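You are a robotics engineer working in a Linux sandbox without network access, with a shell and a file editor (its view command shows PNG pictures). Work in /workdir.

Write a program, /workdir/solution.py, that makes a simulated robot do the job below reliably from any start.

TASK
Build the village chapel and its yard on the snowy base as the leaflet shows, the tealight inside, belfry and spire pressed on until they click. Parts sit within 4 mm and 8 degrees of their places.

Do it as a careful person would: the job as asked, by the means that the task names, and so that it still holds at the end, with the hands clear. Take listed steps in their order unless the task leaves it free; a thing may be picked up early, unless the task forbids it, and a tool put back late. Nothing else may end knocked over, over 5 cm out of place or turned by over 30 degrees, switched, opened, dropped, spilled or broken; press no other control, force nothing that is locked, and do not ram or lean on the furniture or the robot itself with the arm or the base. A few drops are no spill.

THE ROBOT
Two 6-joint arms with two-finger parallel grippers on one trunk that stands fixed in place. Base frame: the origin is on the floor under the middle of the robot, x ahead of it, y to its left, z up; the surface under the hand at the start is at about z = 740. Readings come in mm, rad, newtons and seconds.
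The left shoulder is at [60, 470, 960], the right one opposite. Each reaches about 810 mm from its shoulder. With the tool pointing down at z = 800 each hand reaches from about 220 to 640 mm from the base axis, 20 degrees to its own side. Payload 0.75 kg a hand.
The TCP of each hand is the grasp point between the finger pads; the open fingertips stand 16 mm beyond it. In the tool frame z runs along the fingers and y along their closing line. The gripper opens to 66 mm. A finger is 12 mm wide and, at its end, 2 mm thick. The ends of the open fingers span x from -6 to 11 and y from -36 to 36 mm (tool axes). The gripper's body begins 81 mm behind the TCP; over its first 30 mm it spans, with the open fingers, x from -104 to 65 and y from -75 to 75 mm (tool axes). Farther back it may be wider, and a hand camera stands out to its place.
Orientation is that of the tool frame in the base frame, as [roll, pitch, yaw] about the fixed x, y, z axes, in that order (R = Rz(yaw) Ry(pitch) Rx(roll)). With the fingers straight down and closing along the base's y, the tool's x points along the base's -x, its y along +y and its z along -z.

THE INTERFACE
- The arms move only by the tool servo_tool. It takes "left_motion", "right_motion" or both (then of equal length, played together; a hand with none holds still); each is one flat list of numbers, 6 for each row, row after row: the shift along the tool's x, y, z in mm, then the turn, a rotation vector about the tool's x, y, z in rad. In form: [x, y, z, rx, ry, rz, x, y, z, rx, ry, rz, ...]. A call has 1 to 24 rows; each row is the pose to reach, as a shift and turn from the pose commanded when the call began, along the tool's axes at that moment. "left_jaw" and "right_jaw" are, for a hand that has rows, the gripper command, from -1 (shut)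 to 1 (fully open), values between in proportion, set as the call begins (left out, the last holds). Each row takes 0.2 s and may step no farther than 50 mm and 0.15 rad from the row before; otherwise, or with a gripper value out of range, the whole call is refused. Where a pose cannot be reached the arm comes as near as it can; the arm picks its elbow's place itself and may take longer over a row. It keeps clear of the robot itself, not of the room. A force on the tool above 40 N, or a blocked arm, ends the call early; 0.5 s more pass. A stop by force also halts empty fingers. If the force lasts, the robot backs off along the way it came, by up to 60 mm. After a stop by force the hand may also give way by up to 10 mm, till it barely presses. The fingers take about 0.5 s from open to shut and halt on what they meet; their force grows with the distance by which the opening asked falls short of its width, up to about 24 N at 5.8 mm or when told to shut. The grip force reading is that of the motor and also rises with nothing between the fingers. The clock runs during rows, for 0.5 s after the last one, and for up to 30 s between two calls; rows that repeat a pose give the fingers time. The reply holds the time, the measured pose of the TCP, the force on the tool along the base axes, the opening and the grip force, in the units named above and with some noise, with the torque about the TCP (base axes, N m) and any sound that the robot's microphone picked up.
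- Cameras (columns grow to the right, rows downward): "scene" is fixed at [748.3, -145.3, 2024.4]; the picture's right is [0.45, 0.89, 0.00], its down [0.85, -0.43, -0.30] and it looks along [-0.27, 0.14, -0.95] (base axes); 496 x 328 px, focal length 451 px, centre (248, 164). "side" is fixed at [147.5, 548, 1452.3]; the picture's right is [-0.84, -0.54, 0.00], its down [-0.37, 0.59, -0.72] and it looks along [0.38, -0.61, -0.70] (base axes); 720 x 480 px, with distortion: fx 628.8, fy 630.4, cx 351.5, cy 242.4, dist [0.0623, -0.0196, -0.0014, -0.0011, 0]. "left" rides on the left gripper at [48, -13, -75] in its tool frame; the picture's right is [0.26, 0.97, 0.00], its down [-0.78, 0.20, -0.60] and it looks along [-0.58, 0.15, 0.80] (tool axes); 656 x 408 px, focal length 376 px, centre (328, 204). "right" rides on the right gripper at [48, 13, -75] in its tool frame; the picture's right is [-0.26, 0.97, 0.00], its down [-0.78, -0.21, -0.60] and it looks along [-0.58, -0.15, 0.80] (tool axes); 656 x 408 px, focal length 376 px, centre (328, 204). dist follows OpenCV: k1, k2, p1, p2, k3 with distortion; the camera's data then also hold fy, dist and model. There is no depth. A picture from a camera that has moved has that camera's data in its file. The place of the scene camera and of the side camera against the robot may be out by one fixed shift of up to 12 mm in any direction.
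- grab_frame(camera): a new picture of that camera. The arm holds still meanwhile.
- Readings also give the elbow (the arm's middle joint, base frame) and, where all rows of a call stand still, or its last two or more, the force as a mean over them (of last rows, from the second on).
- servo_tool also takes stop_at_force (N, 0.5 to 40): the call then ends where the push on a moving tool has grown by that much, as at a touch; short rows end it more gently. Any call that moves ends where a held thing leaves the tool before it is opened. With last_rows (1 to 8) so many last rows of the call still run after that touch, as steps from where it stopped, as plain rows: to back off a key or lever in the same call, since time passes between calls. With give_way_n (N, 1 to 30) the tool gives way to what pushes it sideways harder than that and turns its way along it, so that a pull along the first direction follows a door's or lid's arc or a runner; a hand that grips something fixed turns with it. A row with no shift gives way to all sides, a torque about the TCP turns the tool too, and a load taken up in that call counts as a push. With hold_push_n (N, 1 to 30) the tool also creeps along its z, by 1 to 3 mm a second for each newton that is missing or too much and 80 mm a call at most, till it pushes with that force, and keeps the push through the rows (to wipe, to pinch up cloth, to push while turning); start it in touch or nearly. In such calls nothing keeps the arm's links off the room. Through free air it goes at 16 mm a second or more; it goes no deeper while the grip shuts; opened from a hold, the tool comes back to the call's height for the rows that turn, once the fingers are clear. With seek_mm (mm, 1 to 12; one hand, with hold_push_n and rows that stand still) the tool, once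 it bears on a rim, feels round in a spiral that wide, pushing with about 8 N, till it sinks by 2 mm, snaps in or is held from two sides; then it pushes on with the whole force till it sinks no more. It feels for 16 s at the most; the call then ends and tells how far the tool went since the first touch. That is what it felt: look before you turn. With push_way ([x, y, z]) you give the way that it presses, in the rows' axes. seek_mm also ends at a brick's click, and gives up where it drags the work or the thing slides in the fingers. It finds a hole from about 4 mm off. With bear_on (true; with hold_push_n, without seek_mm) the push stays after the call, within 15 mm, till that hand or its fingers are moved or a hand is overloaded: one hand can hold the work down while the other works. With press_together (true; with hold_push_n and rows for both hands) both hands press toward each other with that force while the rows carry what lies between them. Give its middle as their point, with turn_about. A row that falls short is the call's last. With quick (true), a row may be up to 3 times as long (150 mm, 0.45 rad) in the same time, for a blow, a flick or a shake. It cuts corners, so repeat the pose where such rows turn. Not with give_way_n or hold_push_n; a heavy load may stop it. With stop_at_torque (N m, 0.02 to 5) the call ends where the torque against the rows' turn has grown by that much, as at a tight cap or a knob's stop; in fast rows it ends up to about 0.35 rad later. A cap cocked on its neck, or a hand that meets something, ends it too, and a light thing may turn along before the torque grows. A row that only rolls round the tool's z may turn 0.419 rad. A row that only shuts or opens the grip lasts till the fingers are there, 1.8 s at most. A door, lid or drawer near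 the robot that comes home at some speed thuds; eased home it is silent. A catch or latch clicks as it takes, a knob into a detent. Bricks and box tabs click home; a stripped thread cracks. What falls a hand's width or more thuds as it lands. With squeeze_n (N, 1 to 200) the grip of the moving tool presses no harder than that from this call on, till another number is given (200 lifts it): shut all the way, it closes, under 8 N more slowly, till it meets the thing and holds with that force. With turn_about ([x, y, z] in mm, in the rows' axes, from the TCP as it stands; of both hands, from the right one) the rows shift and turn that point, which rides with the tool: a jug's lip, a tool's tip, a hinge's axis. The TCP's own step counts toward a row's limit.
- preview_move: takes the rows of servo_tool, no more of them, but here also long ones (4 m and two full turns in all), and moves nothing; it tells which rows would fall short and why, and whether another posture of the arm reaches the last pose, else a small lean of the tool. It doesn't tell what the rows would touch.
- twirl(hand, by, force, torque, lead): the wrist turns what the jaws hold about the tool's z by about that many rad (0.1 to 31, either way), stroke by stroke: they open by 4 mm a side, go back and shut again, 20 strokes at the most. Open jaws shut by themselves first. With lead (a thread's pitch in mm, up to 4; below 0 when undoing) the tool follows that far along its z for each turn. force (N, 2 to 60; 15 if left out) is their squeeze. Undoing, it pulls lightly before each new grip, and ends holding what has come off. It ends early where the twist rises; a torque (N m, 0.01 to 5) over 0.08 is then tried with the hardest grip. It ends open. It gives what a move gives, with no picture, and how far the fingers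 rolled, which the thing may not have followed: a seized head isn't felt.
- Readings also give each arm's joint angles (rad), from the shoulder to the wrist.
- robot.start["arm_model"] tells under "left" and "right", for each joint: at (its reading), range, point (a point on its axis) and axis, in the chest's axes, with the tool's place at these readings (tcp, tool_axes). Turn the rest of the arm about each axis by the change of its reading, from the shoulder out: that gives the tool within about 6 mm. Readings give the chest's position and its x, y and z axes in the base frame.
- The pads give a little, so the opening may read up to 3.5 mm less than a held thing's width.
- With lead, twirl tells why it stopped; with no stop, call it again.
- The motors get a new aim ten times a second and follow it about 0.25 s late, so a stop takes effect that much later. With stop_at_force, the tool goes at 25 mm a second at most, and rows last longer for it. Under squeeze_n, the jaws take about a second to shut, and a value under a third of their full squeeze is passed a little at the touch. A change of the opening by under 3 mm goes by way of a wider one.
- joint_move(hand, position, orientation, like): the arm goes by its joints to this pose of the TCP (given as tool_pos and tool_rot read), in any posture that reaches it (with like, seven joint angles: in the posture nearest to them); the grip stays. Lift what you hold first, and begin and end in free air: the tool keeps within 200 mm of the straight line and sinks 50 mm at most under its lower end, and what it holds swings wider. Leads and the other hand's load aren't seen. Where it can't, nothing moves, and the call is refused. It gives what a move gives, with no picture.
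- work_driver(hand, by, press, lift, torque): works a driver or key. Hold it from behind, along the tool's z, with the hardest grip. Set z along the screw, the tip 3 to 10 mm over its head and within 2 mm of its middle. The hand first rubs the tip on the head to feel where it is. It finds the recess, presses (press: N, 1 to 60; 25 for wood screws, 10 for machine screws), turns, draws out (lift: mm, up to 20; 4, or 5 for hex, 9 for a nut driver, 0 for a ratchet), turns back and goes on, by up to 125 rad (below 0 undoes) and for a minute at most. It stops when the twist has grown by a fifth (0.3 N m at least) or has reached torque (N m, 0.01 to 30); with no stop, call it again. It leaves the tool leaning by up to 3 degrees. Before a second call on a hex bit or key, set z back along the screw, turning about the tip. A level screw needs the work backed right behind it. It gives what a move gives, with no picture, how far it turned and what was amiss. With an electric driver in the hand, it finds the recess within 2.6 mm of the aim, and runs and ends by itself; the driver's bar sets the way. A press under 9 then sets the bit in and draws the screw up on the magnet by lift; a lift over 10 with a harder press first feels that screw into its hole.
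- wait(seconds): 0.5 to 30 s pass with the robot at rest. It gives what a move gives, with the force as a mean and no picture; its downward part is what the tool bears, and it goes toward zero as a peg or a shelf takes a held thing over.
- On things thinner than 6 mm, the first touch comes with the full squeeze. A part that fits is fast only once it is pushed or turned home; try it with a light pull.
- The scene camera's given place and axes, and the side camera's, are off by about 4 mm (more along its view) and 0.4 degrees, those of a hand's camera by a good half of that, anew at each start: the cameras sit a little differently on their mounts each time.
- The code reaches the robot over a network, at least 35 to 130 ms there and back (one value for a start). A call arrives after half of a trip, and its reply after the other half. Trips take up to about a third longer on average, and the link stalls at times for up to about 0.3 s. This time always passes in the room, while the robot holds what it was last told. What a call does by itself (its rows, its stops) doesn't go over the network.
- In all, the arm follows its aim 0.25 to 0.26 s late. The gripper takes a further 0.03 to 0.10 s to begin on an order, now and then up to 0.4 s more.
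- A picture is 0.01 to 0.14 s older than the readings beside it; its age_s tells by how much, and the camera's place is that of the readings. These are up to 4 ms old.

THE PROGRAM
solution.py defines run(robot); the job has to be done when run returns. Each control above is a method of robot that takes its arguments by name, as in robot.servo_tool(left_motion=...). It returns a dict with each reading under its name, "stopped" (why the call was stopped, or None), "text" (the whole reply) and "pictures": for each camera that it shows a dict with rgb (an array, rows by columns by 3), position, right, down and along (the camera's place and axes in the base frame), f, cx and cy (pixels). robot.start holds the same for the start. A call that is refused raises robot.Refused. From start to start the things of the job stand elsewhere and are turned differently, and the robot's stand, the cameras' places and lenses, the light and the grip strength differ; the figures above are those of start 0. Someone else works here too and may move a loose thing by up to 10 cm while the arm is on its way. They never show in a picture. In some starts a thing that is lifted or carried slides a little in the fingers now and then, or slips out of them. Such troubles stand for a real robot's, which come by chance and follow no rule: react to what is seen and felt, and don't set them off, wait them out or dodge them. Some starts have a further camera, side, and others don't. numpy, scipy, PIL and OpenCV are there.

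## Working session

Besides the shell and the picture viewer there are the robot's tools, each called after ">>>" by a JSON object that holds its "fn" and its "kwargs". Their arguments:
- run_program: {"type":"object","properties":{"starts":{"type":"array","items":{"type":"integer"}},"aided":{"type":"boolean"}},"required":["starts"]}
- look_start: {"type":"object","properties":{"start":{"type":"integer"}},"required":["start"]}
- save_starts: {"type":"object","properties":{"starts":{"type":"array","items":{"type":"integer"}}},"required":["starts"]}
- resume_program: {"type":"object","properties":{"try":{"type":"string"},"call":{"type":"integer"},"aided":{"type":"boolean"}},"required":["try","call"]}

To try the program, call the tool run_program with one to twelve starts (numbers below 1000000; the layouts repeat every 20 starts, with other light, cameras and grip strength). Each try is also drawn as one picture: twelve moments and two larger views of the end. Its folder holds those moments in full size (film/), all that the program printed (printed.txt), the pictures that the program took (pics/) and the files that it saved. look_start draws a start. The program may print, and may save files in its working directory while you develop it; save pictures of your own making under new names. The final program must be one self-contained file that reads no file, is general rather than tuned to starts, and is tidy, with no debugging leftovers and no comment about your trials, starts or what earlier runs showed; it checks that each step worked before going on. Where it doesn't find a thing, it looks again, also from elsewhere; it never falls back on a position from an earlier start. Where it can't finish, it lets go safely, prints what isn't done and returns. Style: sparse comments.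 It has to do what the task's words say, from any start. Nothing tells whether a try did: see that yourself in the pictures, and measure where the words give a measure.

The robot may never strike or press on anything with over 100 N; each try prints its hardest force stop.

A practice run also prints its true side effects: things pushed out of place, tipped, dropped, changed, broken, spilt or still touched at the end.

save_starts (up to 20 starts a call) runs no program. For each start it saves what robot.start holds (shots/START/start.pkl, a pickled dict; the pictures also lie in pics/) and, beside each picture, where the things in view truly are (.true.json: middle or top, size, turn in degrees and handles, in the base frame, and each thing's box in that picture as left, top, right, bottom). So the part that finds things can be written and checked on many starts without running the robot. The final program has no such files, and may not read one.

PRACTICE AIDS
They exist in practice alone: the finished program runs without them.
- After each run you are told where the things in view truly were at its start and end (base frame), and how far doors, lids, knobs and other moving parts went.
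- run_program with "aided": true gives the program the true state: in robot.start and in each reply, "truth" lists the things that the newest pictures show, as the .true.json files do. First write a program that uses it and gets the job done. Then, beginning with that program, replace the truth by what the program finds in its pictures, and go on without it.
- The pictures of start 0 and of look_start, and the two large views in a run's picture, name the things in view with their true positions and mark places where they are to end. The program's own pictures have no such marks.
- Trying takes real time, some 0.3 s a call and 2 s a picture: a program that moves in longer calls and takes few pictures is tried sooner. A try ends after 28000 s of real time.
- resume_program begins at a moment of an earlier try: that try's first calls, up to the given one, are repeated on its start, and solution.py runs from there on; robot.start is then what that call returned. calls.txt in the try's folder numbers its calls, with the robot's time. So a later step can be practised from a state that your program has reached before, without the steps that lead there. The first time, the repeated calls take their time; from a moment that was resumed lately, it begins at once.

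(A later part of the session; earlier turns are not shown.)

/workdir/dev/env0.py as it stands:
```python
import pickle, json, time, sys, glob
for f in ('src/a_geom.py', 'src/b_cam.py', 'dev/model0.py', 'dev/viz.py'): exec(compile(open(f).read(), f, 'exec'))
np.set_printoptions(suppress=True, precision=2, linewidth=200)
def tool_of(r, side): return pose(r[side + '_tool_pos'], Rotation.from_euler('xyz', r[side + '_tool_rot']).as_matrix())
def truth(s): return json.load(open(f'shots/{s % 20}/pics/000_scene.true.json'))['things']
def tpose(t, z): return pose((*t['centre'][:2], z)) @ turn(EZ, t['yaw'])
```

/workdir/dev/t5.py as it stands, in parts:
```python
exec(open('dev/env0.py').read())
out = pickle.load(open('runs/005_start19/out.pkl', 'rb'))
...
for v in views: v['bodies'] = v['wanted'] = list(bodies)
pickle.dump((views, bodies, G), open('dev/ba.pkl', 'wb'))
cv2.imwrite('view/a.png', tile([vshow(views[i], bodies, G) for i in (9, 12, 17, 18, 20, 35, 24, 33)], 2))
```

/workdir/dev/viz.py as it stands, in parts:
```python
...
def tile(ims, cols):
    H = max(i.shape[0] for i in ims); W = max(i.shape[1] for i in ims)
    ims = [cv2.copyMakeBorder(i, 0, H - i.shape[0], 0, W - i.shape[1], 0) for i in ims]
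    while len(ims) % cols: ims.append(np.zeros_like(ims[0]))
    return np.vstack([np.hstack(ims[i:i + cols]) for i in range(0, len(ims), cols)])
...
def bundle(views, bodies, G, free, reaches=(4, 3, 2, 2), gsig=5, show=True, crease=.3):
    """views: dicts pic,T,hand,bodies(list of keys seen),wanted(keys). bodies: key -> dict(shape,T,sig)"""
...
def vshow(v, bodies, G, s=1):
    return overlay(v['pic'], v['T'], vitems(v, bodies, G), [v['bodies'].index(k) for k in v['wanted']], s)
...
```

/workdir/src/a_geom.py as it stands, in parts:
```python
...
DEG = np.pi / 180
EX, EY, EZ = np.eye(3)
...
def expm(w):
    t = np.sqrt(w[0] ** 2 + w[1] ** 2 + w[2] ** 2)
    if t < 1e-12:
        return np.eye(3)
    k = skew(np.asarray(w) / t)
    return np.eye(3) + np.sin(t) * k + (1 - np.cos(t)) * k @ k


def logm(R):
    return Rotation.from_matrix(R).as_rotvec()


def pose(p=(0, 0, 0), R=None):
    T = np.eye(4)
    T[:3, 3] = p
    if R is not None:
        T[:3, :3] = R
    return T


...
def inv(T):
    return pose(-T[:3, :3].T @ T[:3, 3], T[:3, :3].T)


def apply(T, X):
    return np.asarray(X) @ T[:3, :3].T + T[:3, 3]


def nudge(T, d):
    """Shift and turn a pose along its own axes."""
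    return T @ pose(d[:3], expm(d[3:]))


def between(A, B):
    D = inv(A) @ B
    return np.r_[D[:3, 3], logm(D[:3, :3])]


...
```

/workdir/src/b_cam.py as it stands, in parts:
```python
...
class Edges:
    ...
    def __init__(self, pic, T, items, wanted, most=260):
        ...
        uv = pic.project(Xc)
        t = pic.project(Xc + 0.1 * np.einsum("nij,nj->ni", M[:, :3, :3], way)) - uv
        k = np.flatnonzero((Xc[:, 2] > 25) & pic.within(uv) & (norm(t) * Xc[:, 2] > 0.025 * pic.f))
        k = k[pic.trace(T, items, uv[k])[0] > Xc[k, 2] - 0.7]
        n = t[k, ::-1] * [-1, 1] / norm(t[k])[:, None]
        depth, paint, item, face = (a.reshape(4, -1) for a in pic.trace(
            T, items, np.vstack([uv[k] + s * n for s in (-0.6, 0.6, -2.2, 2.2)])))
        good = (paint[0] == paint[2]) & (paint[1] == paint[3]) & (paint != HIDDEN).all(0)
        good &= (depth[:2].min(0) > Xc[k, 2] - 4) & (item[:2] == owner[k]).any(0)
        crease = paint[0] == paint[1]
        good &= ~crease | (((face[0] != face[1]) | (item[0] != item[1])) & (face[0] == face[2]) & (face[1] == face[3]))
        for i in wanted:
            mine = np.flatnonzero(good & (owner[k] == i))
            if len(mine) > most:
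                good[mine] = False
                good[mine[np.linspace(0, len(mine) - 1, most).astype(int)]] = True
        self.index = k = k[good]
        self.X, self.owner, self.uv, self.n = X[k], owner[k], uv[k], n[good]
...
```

View /workdir/view/a.png

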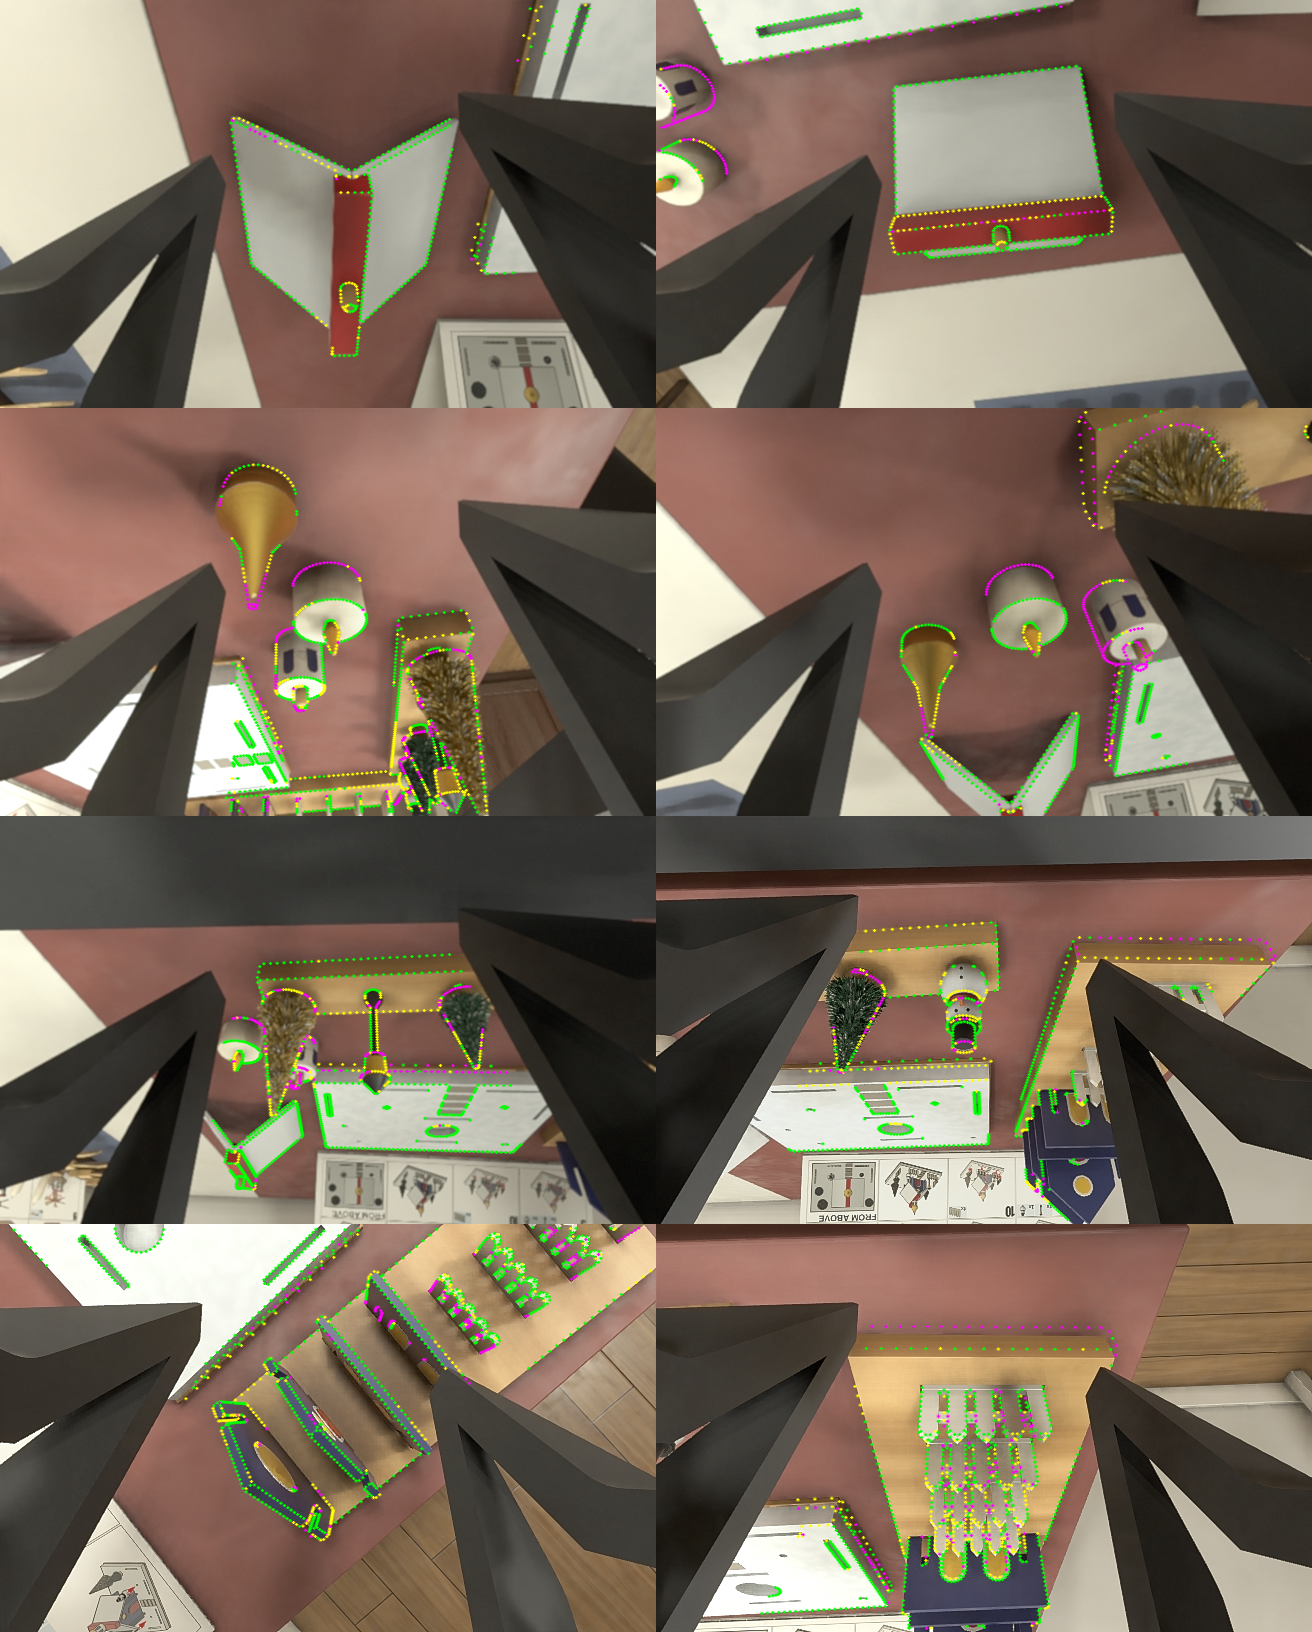

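```bash
cd /workdir; cat > dev/t6.py <<'E'
exec(open('dev/env0.py').read())
views, bodies, G = pickle.load(open('dev/ba.pkl', 'rb'))
G['plinth'] = -16; G['r0'] = -156; G['r1'] = 156; G['sh2'] = 54
ks = list(G); free = ['plinth'] + [k for k in ks[ks.index('rw'):] if k not in ('peg', 'tab')]
t0 = time.time()
bundle(views, bodies, G, free, (6, 4, 3, 2.5, 2, 2), gsig=2)
print(time.time() - t0)
for k, b in bodies.items():
    d = between(b['T0'], b['T']); print(k, b['T'][:3, 3], d[:3], d[3:] / DEG, between(bodies['rack' if k[0] in 'dwf' else 'strip']['T'], b['T'])[:3])
pickle.dump((views, bodies, G), open('dev/ba2.pkl', 'wb'))
def cr(i, x, y, w, h, s): return vshow(views[i], bodies, G, s)[y * s:(y + h) * s, x * s:(x + w) * s]
cv2.imwrite('view/a.png', tile([cr(9, 220, 100, 250, 260, 3), cr(17, 200, 40, 250, 270, 3), cr(20, 250, 130, 260, 190, 3), cr(35, 130, 90, 260, 190, 3)], 2))
E
python3 dev/t6.py
```

```text
rms 0.241 [(np.float64(0.87), 1545), (np.float64(0.89), 1120), (np.float64(0.93), 588), (np.float64(0.84), 1383), (np.float64(1.0), 413), (np.float64(0.95), 516), (np.float64(0.94), 389), (np.float64(0.95), 243), (np.float64(0.9), 267), (np.float64(0.93), 321), (np.float64(0.89), 1258), (np.float64(0.88), 603), (np.float64(0.77), 473), (np.float64(0.77), 339), (np.float64(0.83), 1256), (np.float64(0.81), 1137), (np.float64(0.81), 634), (np.float64(0.78), 1118), (np.float64(0.82), 646), (np.float64(0.82), 440), (np.float64(0.86), 1051), (np.float64(0.78), 408), (np.float64(0.78), 786), (np.float64(0.83), 917), (np.float64(0.81), 1112), (np.float64(0.85), 974), (np.float64(0.82), 1201), (np.float64(0.85), 1526), (np.float64(0.82), 915), (np.float64(0.85), 977), (np.float64(0.85), 1254), (np.float64(0.82), 1563), (np.float64(0.87), 231), (np.float64(0.79), 957), (np.float64(0.75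), 1211), (np.float64(0.9), 829), (np.float64(0.87), 801)]
plinth=-14.69, rw=116.22, r0=-154.43, r1=155.91, stw=40.43, stl=280.00, ws=37.12, wsw=6.29, wsh=33.06, wx=16.08, wy0=13.79, wy1=46.33, wr=9.69, wt=2.19, ga=115.85, gs=65.57, gsl=42.59, gw=6.31, dy1=61.00, dr=15.24, dt=3.39, oy=80.84, orr=10.27, py=60.70, pr=19.20, fp=12.00, fw=7.80, fs=39.66, fr0=27.08, fr1=30.62, fb=12.99, ra=60.01, rx=60.62, rt=4.86, rgw=7.68, rgt=76.25, rgb=61.60, pgr=3.72, pgh=12.57, pgt=2.85, pgc=2.57?, th=23.72, tf0=2.39, tf1=4.39, tfh=29.24, br=14.03, bh=32.14, sr=15.70, sh=11.67?, sr1=5.75, sh1=28.89?, sh2=53.87?, sr2=0.56, lf=6.37, lfh=15.91?, lfh1=23.36?, lp=2.36, lg0=64.11, lgr0=6.57, lgr1=8.38, lg1=77.87, lcr=8.45, nb=13.38, nbz=23.62, nh=9.49, nhz=42.33, nbr=8.73, nbh=49.41, nbh1=50.61, nhr=5.70, nsz=35.73, nsr=8.85, t0=24.65, t1=17.10?, tk=7.33, tr0=15.81, tr1=1.90, u0=21.18, ur0=18.90, ur1=2.32
68.11539077758789
base [524. -17. 760.] [0. 0. 0.] [0. 0. 0.] [ -0.05 224.85   3.47]
tea [ 367.88 -200.05  740.  ] [ 0.07 -0.11  0.  ] [ 0. -0.  0.] [175.63  60.48 -16.53]
door [545.64 201.   746.24] [-0.03  0.64  0.04] [-0.04  0.04 -0.2 ] [ -0.11  98.26 -10.29]
window [584.64 198.86 746.16] [ 0.11  0.65 -0.04] [ 0.03  0.12 -0.37] [ -0.2  137.32 -10.37]
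wall0 [467.73 205.44 745.94] [-0.48  0.71 -0.26] [-0.07  0.08 -0.24] [ -0.09  20.23 -10.58]
wall1 [506.83 203.23 745.98] [-0.27  0.81 -0.22] [ 0.04  0.08 -0.25] [ -0.12  59.38 -10.54]
roof [ 564.8  -238.01  740.  ] [ 0.02 -0.2  -0.  ] [ 0.   -0.   -0.45] [222.6  255.45 -16.53]
fence0 [311.69 214.3  746.22] [-0.34  0.68  0.02] [-0.06  0.   -0.07] [  -0.   -136.06  -10.31]
fence1 [350.66 212.03 746.21] [-0.06  0.66  0.01] [-0.04 -0.05 -0.19] [  0.04 -97.03 -10.32]
fence2 [389.71 209.85 746.24] [0.11 0.72 0.04] [-0.01  0.04 -0.14] [ -0.02 -57.92 -10.28]
fence3 [428.73 207.61 746.28] [0.35 0.74 0.08] [ 0.06  0.07 -0.09] [ -0.02 -18.84 -10.25]
snowman [293.84  92.5  746.18] [-0.46  0.86 -0.02] [0.06 0.03 0.  ] [-120.02   -0.04  -10.35]
tree0 [296.66  32.48 746.24] [-0.44  0.68  0.04] [-0.04  0.1   0.  ] [-59.93   0.02 -10.29]
tree1 [299.47 -27.51 746.24] [-0.47  0.5   0.04] [ 0.04 -0.09 -0.  ] [  0.13   0.08 -10.29]
lantern [302.03 -87.22 746.38] [-0.78  0.07  0.18] [-0.02 -0.14  0.  ] [ 59.89  -0.11 -10.15]
tall [ 304.81 -148.07  746.27] [ 0.06 -0.19  0.07] [ 0.09 -0.44 -0.  ] [120.81  -0.13 -10.26]
rack [447.53 206.51 756.52] [-0.01  0.03  0.52] [-0.    0.   -0.28] [-226.84  158.74   -0.01]
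strip [299.39 -27.39 756.53] [-0.59  0.42  0.53] [ 0.    0.   -0.37] [0. 0. 0.]
spire [ 393.36 -256.89  740.  ] [0.67 0.57 0.  ] [ 0. -0.  0.] [233.58  83.32 -16.53]
belfry [ 388.04 -148.68  740.  ] [-0.29  4.13  0.  ] [0. 0. 0.] [125.24  82.98 -16.53]
```

View /workdir/view/a.png

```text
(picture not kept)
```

```bash
cd /workdir; python3 - <<'E'
s=open('src/b_cam.py').read()
s=s.replace('''        good &= (depth[:2].min(0) > Xc[k, 2] - 4) & (item[:2] == owner[k]).any(0)
''','''        own = item[:2] == owner[k]
        good &= (own | (depth[:2] > Xc[k, 2] - 3)).all(0) & own.any(0)
''')
open('src/b_cam.py','w').write(s)
E
cat > dev/t7.py <<'E'
exec(open('dev/env0.py').read())
from scipy.optimize import least_squares
views, bodies, G = pickle.load(open('dev/ba2.pkl', 'rb'))
AX = np.array([EZ, EY, EY, EZ, EY, EZ])
LINK = np.array([[0, 0, 0], [0, 0, 0], [59.55, 0, 300], [0, 0, 200], [0, 0, 100], [0, 0, 0.]])
def fk(side, q):
    sg = -1 if side == 'left' else 1
    T = pose((60, -470 * sg, 960))
    for i in range(6): T = T @ pose(LINK[i], expm(AX[i] * q[i] * (sg if AX[i][2] else 1)))
    return T @ pose((0, 0, 200))
for side in ('right', 'left'):
    V = [v for v in views if v['side'] == side]
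    Q = np.array([np.array(v['r'][side + '_joint angles'])[[0, 1, 3, 4, 5, 6]] for v in V])
    tools = [tool_of(v['r'], side) for v in V]
    print('fk vs read', np.mean([between(fk(side, q), t) for q, t in zip(Q, tools)], 0), np.std([between(fk(side, q), t) for q, t in zip(Q, tools)], 0))
    M = [inv(t) @ v['pic'].T for t, v in zip(tools, V)]
    print('mount', M[0], np.std([between(M[0], m) for m in M], 0) * [1, 1, 1, 57, 57, 57])
    for q, v, t in zip(Q, V, tools):
        tt = v['T'] @ inv(M[0])
        r = least_squares(lambda d: between(fk(side, q + d), tt) * [1, 1, 1, 200, 200, 200], np.zeros(6))
        print(f"{v['tag']:26s}", q, 'dq', (1000 * r.x).round(), 'tcp', tt[:3, 3] - t[:3, 3])
    def res(x, full=False):
        return np.concatenate([between(nudge(fk(side, q + x[:6]) @ M[0], x[6:12]), v['T']) * [1, 1, 1, 200, 200, 200] for q, v in zip(Q, V)] + [x[6:9] / 2, x[9:12] / .004])
    r = least_squares(res, np.zeros(12)); print('const', r.x[:6] * 1000, r.x[6:9], r.x[9:] * 1000, 'rms', r.fun[:-6].reshape(-1, 6).std(0))
E
python3 dev/t7.py
```

```text
fk vs read [-0.12 -0.07 -0.26  0.   -0.    0.  ] [0.36 0.29 0.34 0.   0.   0.  ]
mount [[ -0.26  -0.78  -0.58  48.11]
 [  0.97  -0.21  -0.15  14.29]
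 [ -0.    -0.6    0.8  -75.11]
 [  0.     0.     0.     1.  ]] [0.93 0.98 0.61 0.05 0.07 0.05]
base_-130_85_400           [0.76 0.49 0.99 0.04 0.94 2.84] dq [-26.  19. -31.  66.  50.  -1.] tcp [ 2.95 -5.14 -4.13]
base_-130_60_300           [ 0.75  0.82  0.68  0.    1.75 -0.36] dq [-35.  39. -76.  47.  74.  -6.] tcp [ 4.54 -9.2   1.45]
base_-170_50_300           [ 0.94  0.7   1.03 -0.04  1.39  0.5 ] dq [-37.   2.  -6.  53.  43.  -8.] tcp [  3.33 -11.64   0.77]
base_-90_55_300            [ 0.64  0.79  0.77 -0.07  1.52 -1.31] dq [-30.  51. -98.  52.  83.  -3.] tcp [ 4.62 -5.47 -0.52]
base0_30_-130_75_190       [ 0.98  0.91  0.89 -0.76  1.06 -1.66] dq [-31.  28. -62.  71.  50. -29.] tcp [  8.75 -10.51  -4.77]
base-50_60_-130_75_190     [ 1.08  0.92  0.9  -0.78  1.12 -1.57] dq [-30.  21. -51.  64.  44. -22.] tcp [  9.35 -10.48  -4.24]
base-50_-60_-130_75_190    [ 0.91  0.91  0.84 -0.46  1.62 -0.98] dq [-34.  24. -52.  46.  51. -16.] tcp [ 4.98 -9.13 -1.49]
base50_-70_-130_75_190     [ 0.81  0.94  0.78 -0.63  1.32 -1.47] dq [-31.  42. -87.  59.  63. -26.] tcp [ 5.97 -8.8  -4.43]
roof_180_85_220            [ 0.66  0.86  0.91 -0.65  1.56 -1.44] dq [-29.  36. -71.  47.  54. -19.] tcp [ 2.95 -7.59 -4.2 ]
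roof_180_50_200            [ 0.52  0.51  1.5  -0.03  1.11  0.27] dq [-33.  10. -15.  49.  45.  -3.] tcp [-0.97 -8.28 -0.72]
roof_-90_45_200            [ 0.16  0.79  0.95  0.22  1.58 -1.41] dq [-20.  47. -87.  47.  77.  20.] tcp [ 3.26 -1.44  2.25]
roof_-135_40_200           [ 0.31  0.25  1.9   0.05  0.76 -0.9 ] dq [-32.  23. -33.  54.  50.  -5.] tcp [ 2.57 -5.4  -2.12]
roof_90_60_200             [0.52 0.84 0.8  0.06 1.36 1.95] dq [-22.  14. -23.  53.  52.   7.] tcp [-3.24 -5.03 -0.16]
small_180_85_200           [ 0.61  0.75  1.14  0.02  1.84 -0.15] dq [-32.  17. -32.  37.  54.  -2.] tcp [ 1.83 -6.84  4.86]
small_-90_50_180           [ 0.32  0.23  1.88  0.07  1.05 -1.54] dq [-29.  26. -34.  49.  44.   2.] tcp [ 2.26 -1.05 -0.43]
small_-135_45_180          [ 0.5  -0.04  2.28  0.08  0.78 -0.59] dq [-45.  19. -19.  53.  40. -17.] tcp [ 1.64 -5.29 -1.54]
small_0_55_180             [ 0.5   0.62  1.24 -0.    1.25 -2.88] dq [-20.  20. -37.  53.  53.   8.] tcp [-0.68 -0.88  0.04]
tea_-90_40_150             [ 0.43  0.29  2.11  0.35  0.7  -1.67] dq [-33.  18. -29.  45.  49.   6.] tcp [ 4.12 -1.63  1.2 ]
tea_180_40_150             [ 0.94  0.21  2.25 -0.28  0.49  1.04] dq [-47.  -4.   4.  73.  34. -39.] tcp [  2.65 -14.54  -2.08]
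lantern_180_80_200         [ 1.05  0.73  1.08 -0.02  1.86 -0.03] dq [-39.   3. -12.  37.  47. -10.] tcp [ 4.83 -9.38  5.32]
lantern_180_35_200         [ 1.48  0.27  1.89 -0.39  1.    1.43] dq [-43. -21.  24.  53.  24. -14.] tcp [  6.65 -17.08  -0.36]
lantern_0_50_200           [ 0.89  0.85  0.84 -0.1   1.76 -2.09] dq [-27.  30. -57.  46.  59.   0.] tcp [ 2.26 -3.6   1.46]
snowman_-130_70_200        [ 1.41  0.94  0.81 -0.7   1.52 -1.07] dq [-32.   3. -17.  44.  31.  -6.] tcp [ 10.32 -10.16  -1.74]
snowman_180_35_180         [ 1.47  0.92  0.88 -0.36  1.37  1.31] dq [-33. -31.  47.  52.  15.   1.] tcp [  7.51 -15.24   0.43]
const [-28.13   4.71 -13.76  51.56  42.15  -0.61] [-4.99  0.28  1.42] [ 1.13 -3.44 -1.31] rms [1.78 1.97 1.33 1.07 1.   0.85]
fk vs read [-0.09 -0.04 -0.22 -0.   -0.   -0.  ] [0.21 0.24 0.3  0.   0.   0.  ]
mount [[  0.25  -0.78  -0.58  47.43]
 [  0.97   0.2    0.15 -10.94]
 [ -0.    -0.6    0.8  -76.48]
 [  0.     0.     0.     1.  ]] [0.8  0.83 0.55 0.04 0.05 0.05]
gable_180_85_220           [0.33 0.84 0.79 0.57 1.67 0.94] dq [  -9.   56. -112.    8.   90.   -4.] tcp [2.76 4.16 3.19]
gable_180_50_200           [ 0.61  0.5   1.44 -0.02  1.19  0.36] dq [-15.  22. -44.  11.  59. -43.] tcp [2.72 4.83 1.79]
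gable_135_45_200           [ 0.46  0.32  1.71 -0.04  0.96 -0.68] dq [-15.  22. -41.  17.  58. -47.] tcp [2.27 3.45 0.8 ]
gable_90_45_200            [ 0.25  0.64  1.14  0.19  1.44 -1.47] dq [ -8.  37. -74.  11.  78. -28.] tcp [2.04 1.24 2.77]
wall_180_85_220            [ 0.61  0.84  0.85  0.02  2.   -0.16] dq [-11.  44. -90.   2.  82. -35.] tcp [4.04 3.06 6.12]
wall_180_40_180            [ 0.74  0.23  2.11 -0.05  0.49  0.78] dq [-23.   7. -21.  26.  49. -63.] tcp [ 3.38  6.1  -0.3 ]
wall_135_40_180            [ 0.59  0.21  2.13 -0.08  0.56 -0.51] dq [-20.  13. -29.  27.  53. -63.] tcp [2.79 4.95 0.3 ]
wall_90_40_200             [ 0.3   0.48  1.67  0.35  1.15 -1.44] dq [-11.  23. -47.   7.  66. -29.] tcp [2.4  1.09 3.93]
fence_180_85_160           [ 0.8   0.62  1.53  0.01  1.55 -0.15] dq [-16.  13. -34.   2.  55. -42.] tcp [4.43 3.88 5.82]
fence_180_40_150           [ 1.08  0.18  2.26 -0.35  0.64  1.1 ] dq [-30.  -2. -10.  17.  38. -64.] tcp [6.56 8.64 1.57]
fence_135_40_150           [ 0.79  0.05  2.45  0.01  0.42 -0.26] dq [-31.   7. -20.  34.  48. -80.] tcp [ 3.04  5.48 -0.04]
snowmanL_180_35_150        [ 1.39  0.33  1.94 -0.43  0.86  1.41] dq [-25.  -5.  -3.   9.  34. -51.] tcp [8.9  8.98 2.18]
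snowmanL_90_40_150         [ 0.88  0.13  2.25  0.03  0.46 -1.23] dq [-26.   7. -22.  34.  54. -72.] tcp [ 3.07  5.23 -0.27]
const [-11.25  12.35 -19.56   6.76  43.8  -36.37] [ 1.89  3.17 -0.58] [-0.4  -2.68 -2.46] rms [2.82 1.91 1.44 0.58 0.97 0.53]
```

```bash
cd /workdir; cat > dev/t8.py <<'E'
exec(open('dev/t7.py').read().split('for side in')[0])
for side in ('right', 'left'):
    V = [v for v in views if v['side'] == side]
    Q = np.array([np.array(v['r'][side + '_joint angles'])[[0, 1, 3, 4, 5, 6]] for v in V])
    tools = [tool_of(v['r'], side) for v in V]
    M = [inv(t) @ v['pic'].T for t, v in zip(tools, V)]
    A = np.vstack([np.c_[np.eye(3), t[:3, :3].T] for t in tools]); b = np.concatenate([m[:3, 3] for m in M])
    x = np.linalg.lstsq(A, b, rcond=None)[0]; print('mount + world', x, (A @ x - b).reshape(-1, 3).std(0))
    Rm = Rotation.from_matrix([m[:3, :3] for m in M]).mean().as_matrix()
    b = np.concatenate([logm(m[:3, :3] @ Rm.T) for m in M]); y = np.linalg.lstsq(A, b, rcond=None)[0]; print('rot', y * 1000, (A @ y - b).reshape(-1, 3).std(0) * 1000)
    print(np.array([m[:3, 3] for m in M])[:8])
    M0 = pose(x[:3], Rm)
    sg = -1 if side == 'left' else 1
    def grav(q):
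        T = pose((60, -470 * sg, 960)); P = []; A = []
        for i in range(6):
            T = T @ pose(LINK[i], expm(AX[i] * q[i] * (sg if AX[i][2] else 1))); P.append(T[:3, 3]); A.append(T[:3, :3] @ AX[i] * (sg if AX[i][2] else 1))
        m = [(2, (P[1] + P[2]) / 2, .8), (3, (P[2] + P[4]) / 2, .6), (6, apply(T, [-10, 0, 90]), .9)]
        return np.array([sum(np.cross(c - P[i], [0, 0, -9.81 * w]) @ A[i] for k, c, w in m if k > i) for i in range(6)]) / 1000
    Gq = np.array([grav(q) for q in Q]); D = np.sign(np.diff(Q, axis=0, prepend=Q[:1]))
    for name, on in (('const', (0, 0, 0, 0)), ('world', (1, 0, 0, 0)), ('sag', (0, 1, 0, 0)), ('world+sag', (1, 1, 0, 0)), ('world+sag+back', (1, 1, 1, 0)), ('world+scale', (1, 0, 0, 1)), ('all', (1, 1, 1, 1))):
        def res(x):
            return np.concatenate([between(pose(x[12:15] * on[0]) @ nudge(fk(side, q + x[:6] + on[1] * x[15:21] * g + on[2] * x[21:27] * d + on[3] * x[27:33] * (q - Q.mean(0))) @ M0, x[6:12]), v['T']) * [1, 1, 1, 200, 200, 200] for q, v, g, d in zip(Q, V, Gq, D)] + [x[6:9] / 4, x[9:12] / .008, x[12:15] / 10, x[15:] / .02])
        r = least_squares(res, np.zeros(33), x_scale=np.r_[[.01] * 6, 1, 1, 1, [.01] * 3, 1, 1, 1, [.01] * 18]); X = r.x
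        print(name, 'rms', r.fun[:6 * len(V)].reshape(-1, 6).std(0), '\n   dq', (X[:6] * 1000).round(), 'm', X[6:9], (X[9:12] * 1000).round(), 'w', X[12:15], 'sag', (X[15:21] * 1000).round(1), 'back', (X[21:27] * 1000).round(1), 'sc', (X[27:] * 1000).round(1))
E
python3 dev/t8.py
```

```text
mount + world [ 47.73  12.6  -74.91   1.21  -0.92   0.68] [0.16 0.19 0.18]
rot [ 0.22 -0.29 -0.84 -0.66  0.17 -1.04] [0.88 0.71 0.99]
[[ 48.11  14.29 -75.11]
 [ 48.09  11.21 -75.66]
 [ 47.    11.06 -75.14]
 [ 49.06  11.68 -75.36]
 [ 48.93  13.66 -74.48]
 [ 49.04  13.16 -74.96]
 [ 48.98  11.92 -74.74]
 [ 49.66  12.17 -74.51]]
const rms [1.79 1.97 1.33 1.06 1.   0.85] 
   dq [-28.   5. -14.  52.  42.  -0.] m [-3.52 -0.26  0.85] [ 1. -2. -1.] w [0. 0. 0.] sag [0. 0. 0. 0. 0. 0.] back [0. 0. 0. 0. 0. 0.] sc [0. 0. 0. 0. 0. 0.]
world rms [0.47 0.73 0.71 0.45 0.46 0.23] 
   dq [-16.  -8.  11.  52.  33.  13.] m [-1.92 -0.71  0.48] [ 0. -1. -0.] w [ 8.73 -1.68  0.67] sag [0. 0. 0. 0. 0. 0.] back [0. 0. 0. 0. 0. 0.] sc [0. 0. 0. 0. 0. 0.]
sag rms [1.69 1.92 1.24 1.14 1.02 0.7 ] 
   dq [-28.  15.  -7.  52.  42.  -1.] m [-3.4   0.18  0.31] [-0. -2. -1.] w [-0. -0. -0.] sag [ 0.  -1.1 -2.3 -5.5 -2.2  7.3] back [0. 0. 0. 0. 0. 0.] sc [0. 0. 0. 0. 0. 0.]
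world+sag rms [0.45 0.72 0.68 0.38 0.48 0.25] 
   dq [-16.  -2.   6.  52.  31.  13.] m [-1.93 -0.78  0.67] [ 0. -1. -0.] w [ 8.52 -1.7   1.65] sag [-0.  -0.7  1.8  2.9  0.4 -1.1] back [0. 0. 0. 0. 0. 0.] sc [0. 0. 0. 0. 0. 0.]
world+sag+back rms [0.41 0.69 0.67 0.38 0.47 0.23] 
   dq [-16.  -2.   9.  52.  31.  13.] m [-1.89 -0.73  0.7 ] [ 0. -1. -0.] w [ 8.74 -1.63  1.55] sag [-0.  -0.8  1.3  3.2  2.8 -1.2] back [ 0.4  0.1 -0.5 -0.1  0.5  0.4] sc [0. 0. 0. 0. 0. 0.]
world+scale rms [0.41 0.71 0.67 0.37 0.5  0.25] 
   dq [-16.  -6.  12.  52.  30.  13.] m [-1.96 -0.59  0.31] [ 0. -1. -0.] w [ 8.35 -1.72  1.71] sag [ 0.  0. -0.  0. -0. -0.] back [-0.  0.  0. -0.  0. -0.] sc [-1.  -5.4 -1.8 -1.8  0.3 -0. ]
all rms [0.38 0.67 0.66 0.38 0.46 0.22] 
   dq [-16. -19.  17.  52.  31.  12.] m [-1.91 -0.54  0.38] [ 0. -1. -0.] w [ 8.46 -1.76  1.25] sag [ 0.   1.6 -1.8  1.   3.  -0.2] back [ 0.5  0.1 -0.5 -0.   0.5  0.2] sc [ -1.3 -11.5  -1.   -1.5   0.4   0. ]
mount + world [ 47.73 -12.57 -75.08  -0.4    1.91   0.76] [0.15 0.12 0.08]
rot [-0.36  0.54 -1.72 -0.85 -0.17 -1.83] [0.55 0.6  0.73]
[[ 47.43 -10.94 -76.48]
 [ 48.83 -10.69 -75.85]
 [ 49.67 -12.19 -75.94]
 [ 49.31 -13.21 -76.1 ]
 [ 49.78 -11.75 -75.14]
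 [ 47.7  -11.06 -76.25]
 [ 49.5  -12.05 -76.22]
 [ 49.58 -12.95 -76.3 ]]
const rms [2.82 1.91 1.46 0.59 0.94 0.53] 
   dq [-11.  13. -19.   7.  44. -37.] m [ 3.39  4.68 -1.34] [ 1. -2. -2.] w [0. 0. 0.] sag [0. 0. 0. 0. 0. 0.] back [0. 0. 0. 0. 0. 0.] sc [0. 0. 0. 0. 0. 0.]
world rms [0.32 0.34 0.3  0.34 0.38 0.26] 
   dq [  1.   1.  -1.   9.  38. -27.] m [ 1.58  2.65 -1.56] [-1. -1. -1.] w [9.31 1.92 0.78] sag [0. 0. 0. 0. 0. 0.] back [0. 0. 0. 0. 0. 0.] sc [0. 0. 0. 0. 0. 0.]
sag rms [2.47 1.65 1.35 0.96 1.16 0.71] 
   dq [-11.  17.   3.   5.  43. -36.] m [ 3.31  4.82 -1.78] [ 1. -2. -2.] w [-0.  0.  0.] sag [ -0.   -0.3  -8.1 -14.5  -3.8   3.9] back [0. 0. 0. 0. 0. 0.] sc [0. 0. 0. 0. 0. 0.]
world+sag rms [0.33 0.33 0.3  0.28 0.37 0.21] 
   dq [  1.  -1.  -0.   9.  39. -27.] m [ 1.59  2.48 -1.35] [-1. -1. -1.] w [9.47 1.67 0.82] sag [ 0.   0.1 -0.   6.9  2.4  0.1] back [0. 0. 0. 0. 0. 0.] sc [0. 0. 0. 0. 0. 0.]
world+sag+back rms [0.26 0.33 0.27 0.23 0.34 0.22] 
   dq [  1.  -1.   0.  10.  38. -27.] m [ 1.58  2.37 -1.05] [-1. -1. -1.] w [9.33 1.72 1.33] sag [-0.   0.3 -0.3  9.   0.5  0.3] back [0.2 0.  1.  0.9 0.5 0.6] sc [0. 0. 0. 0. 0. 0.]
world+scale rms [0.31 0.32 0.26 0.31 0.38 0.23] 
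   dq [  0.  -0.   0.   9.  39. -27.] m [ 1.63  2.33 -1.05] [-1. -1. -1.] w [9.45 1.45 1.07] sag [-0.  0. -0. -0.  0.  0.] back [ 0.  0.  0. -0. -0.  0.] sc [ 1.2  2.4  1.6 -5.1  0.7  0.3]
all rms [0.24 0.29 0.26 0.19 0.3  0.21] 
   dq [ -0.  -7.   1.  10.  39. -28.] m [ 1.62  1.9  -0.29] [-1. -1. -1.] w [9.64 1.14 1.5 ] sag [ 0.   0.9  0.   4.1  7.  -0.1] back [0.3 0.2 1.  1.1 0.5 1.1] sc [ 2.8  1.1  2.9 -5.4  3.7 -0.1]
```

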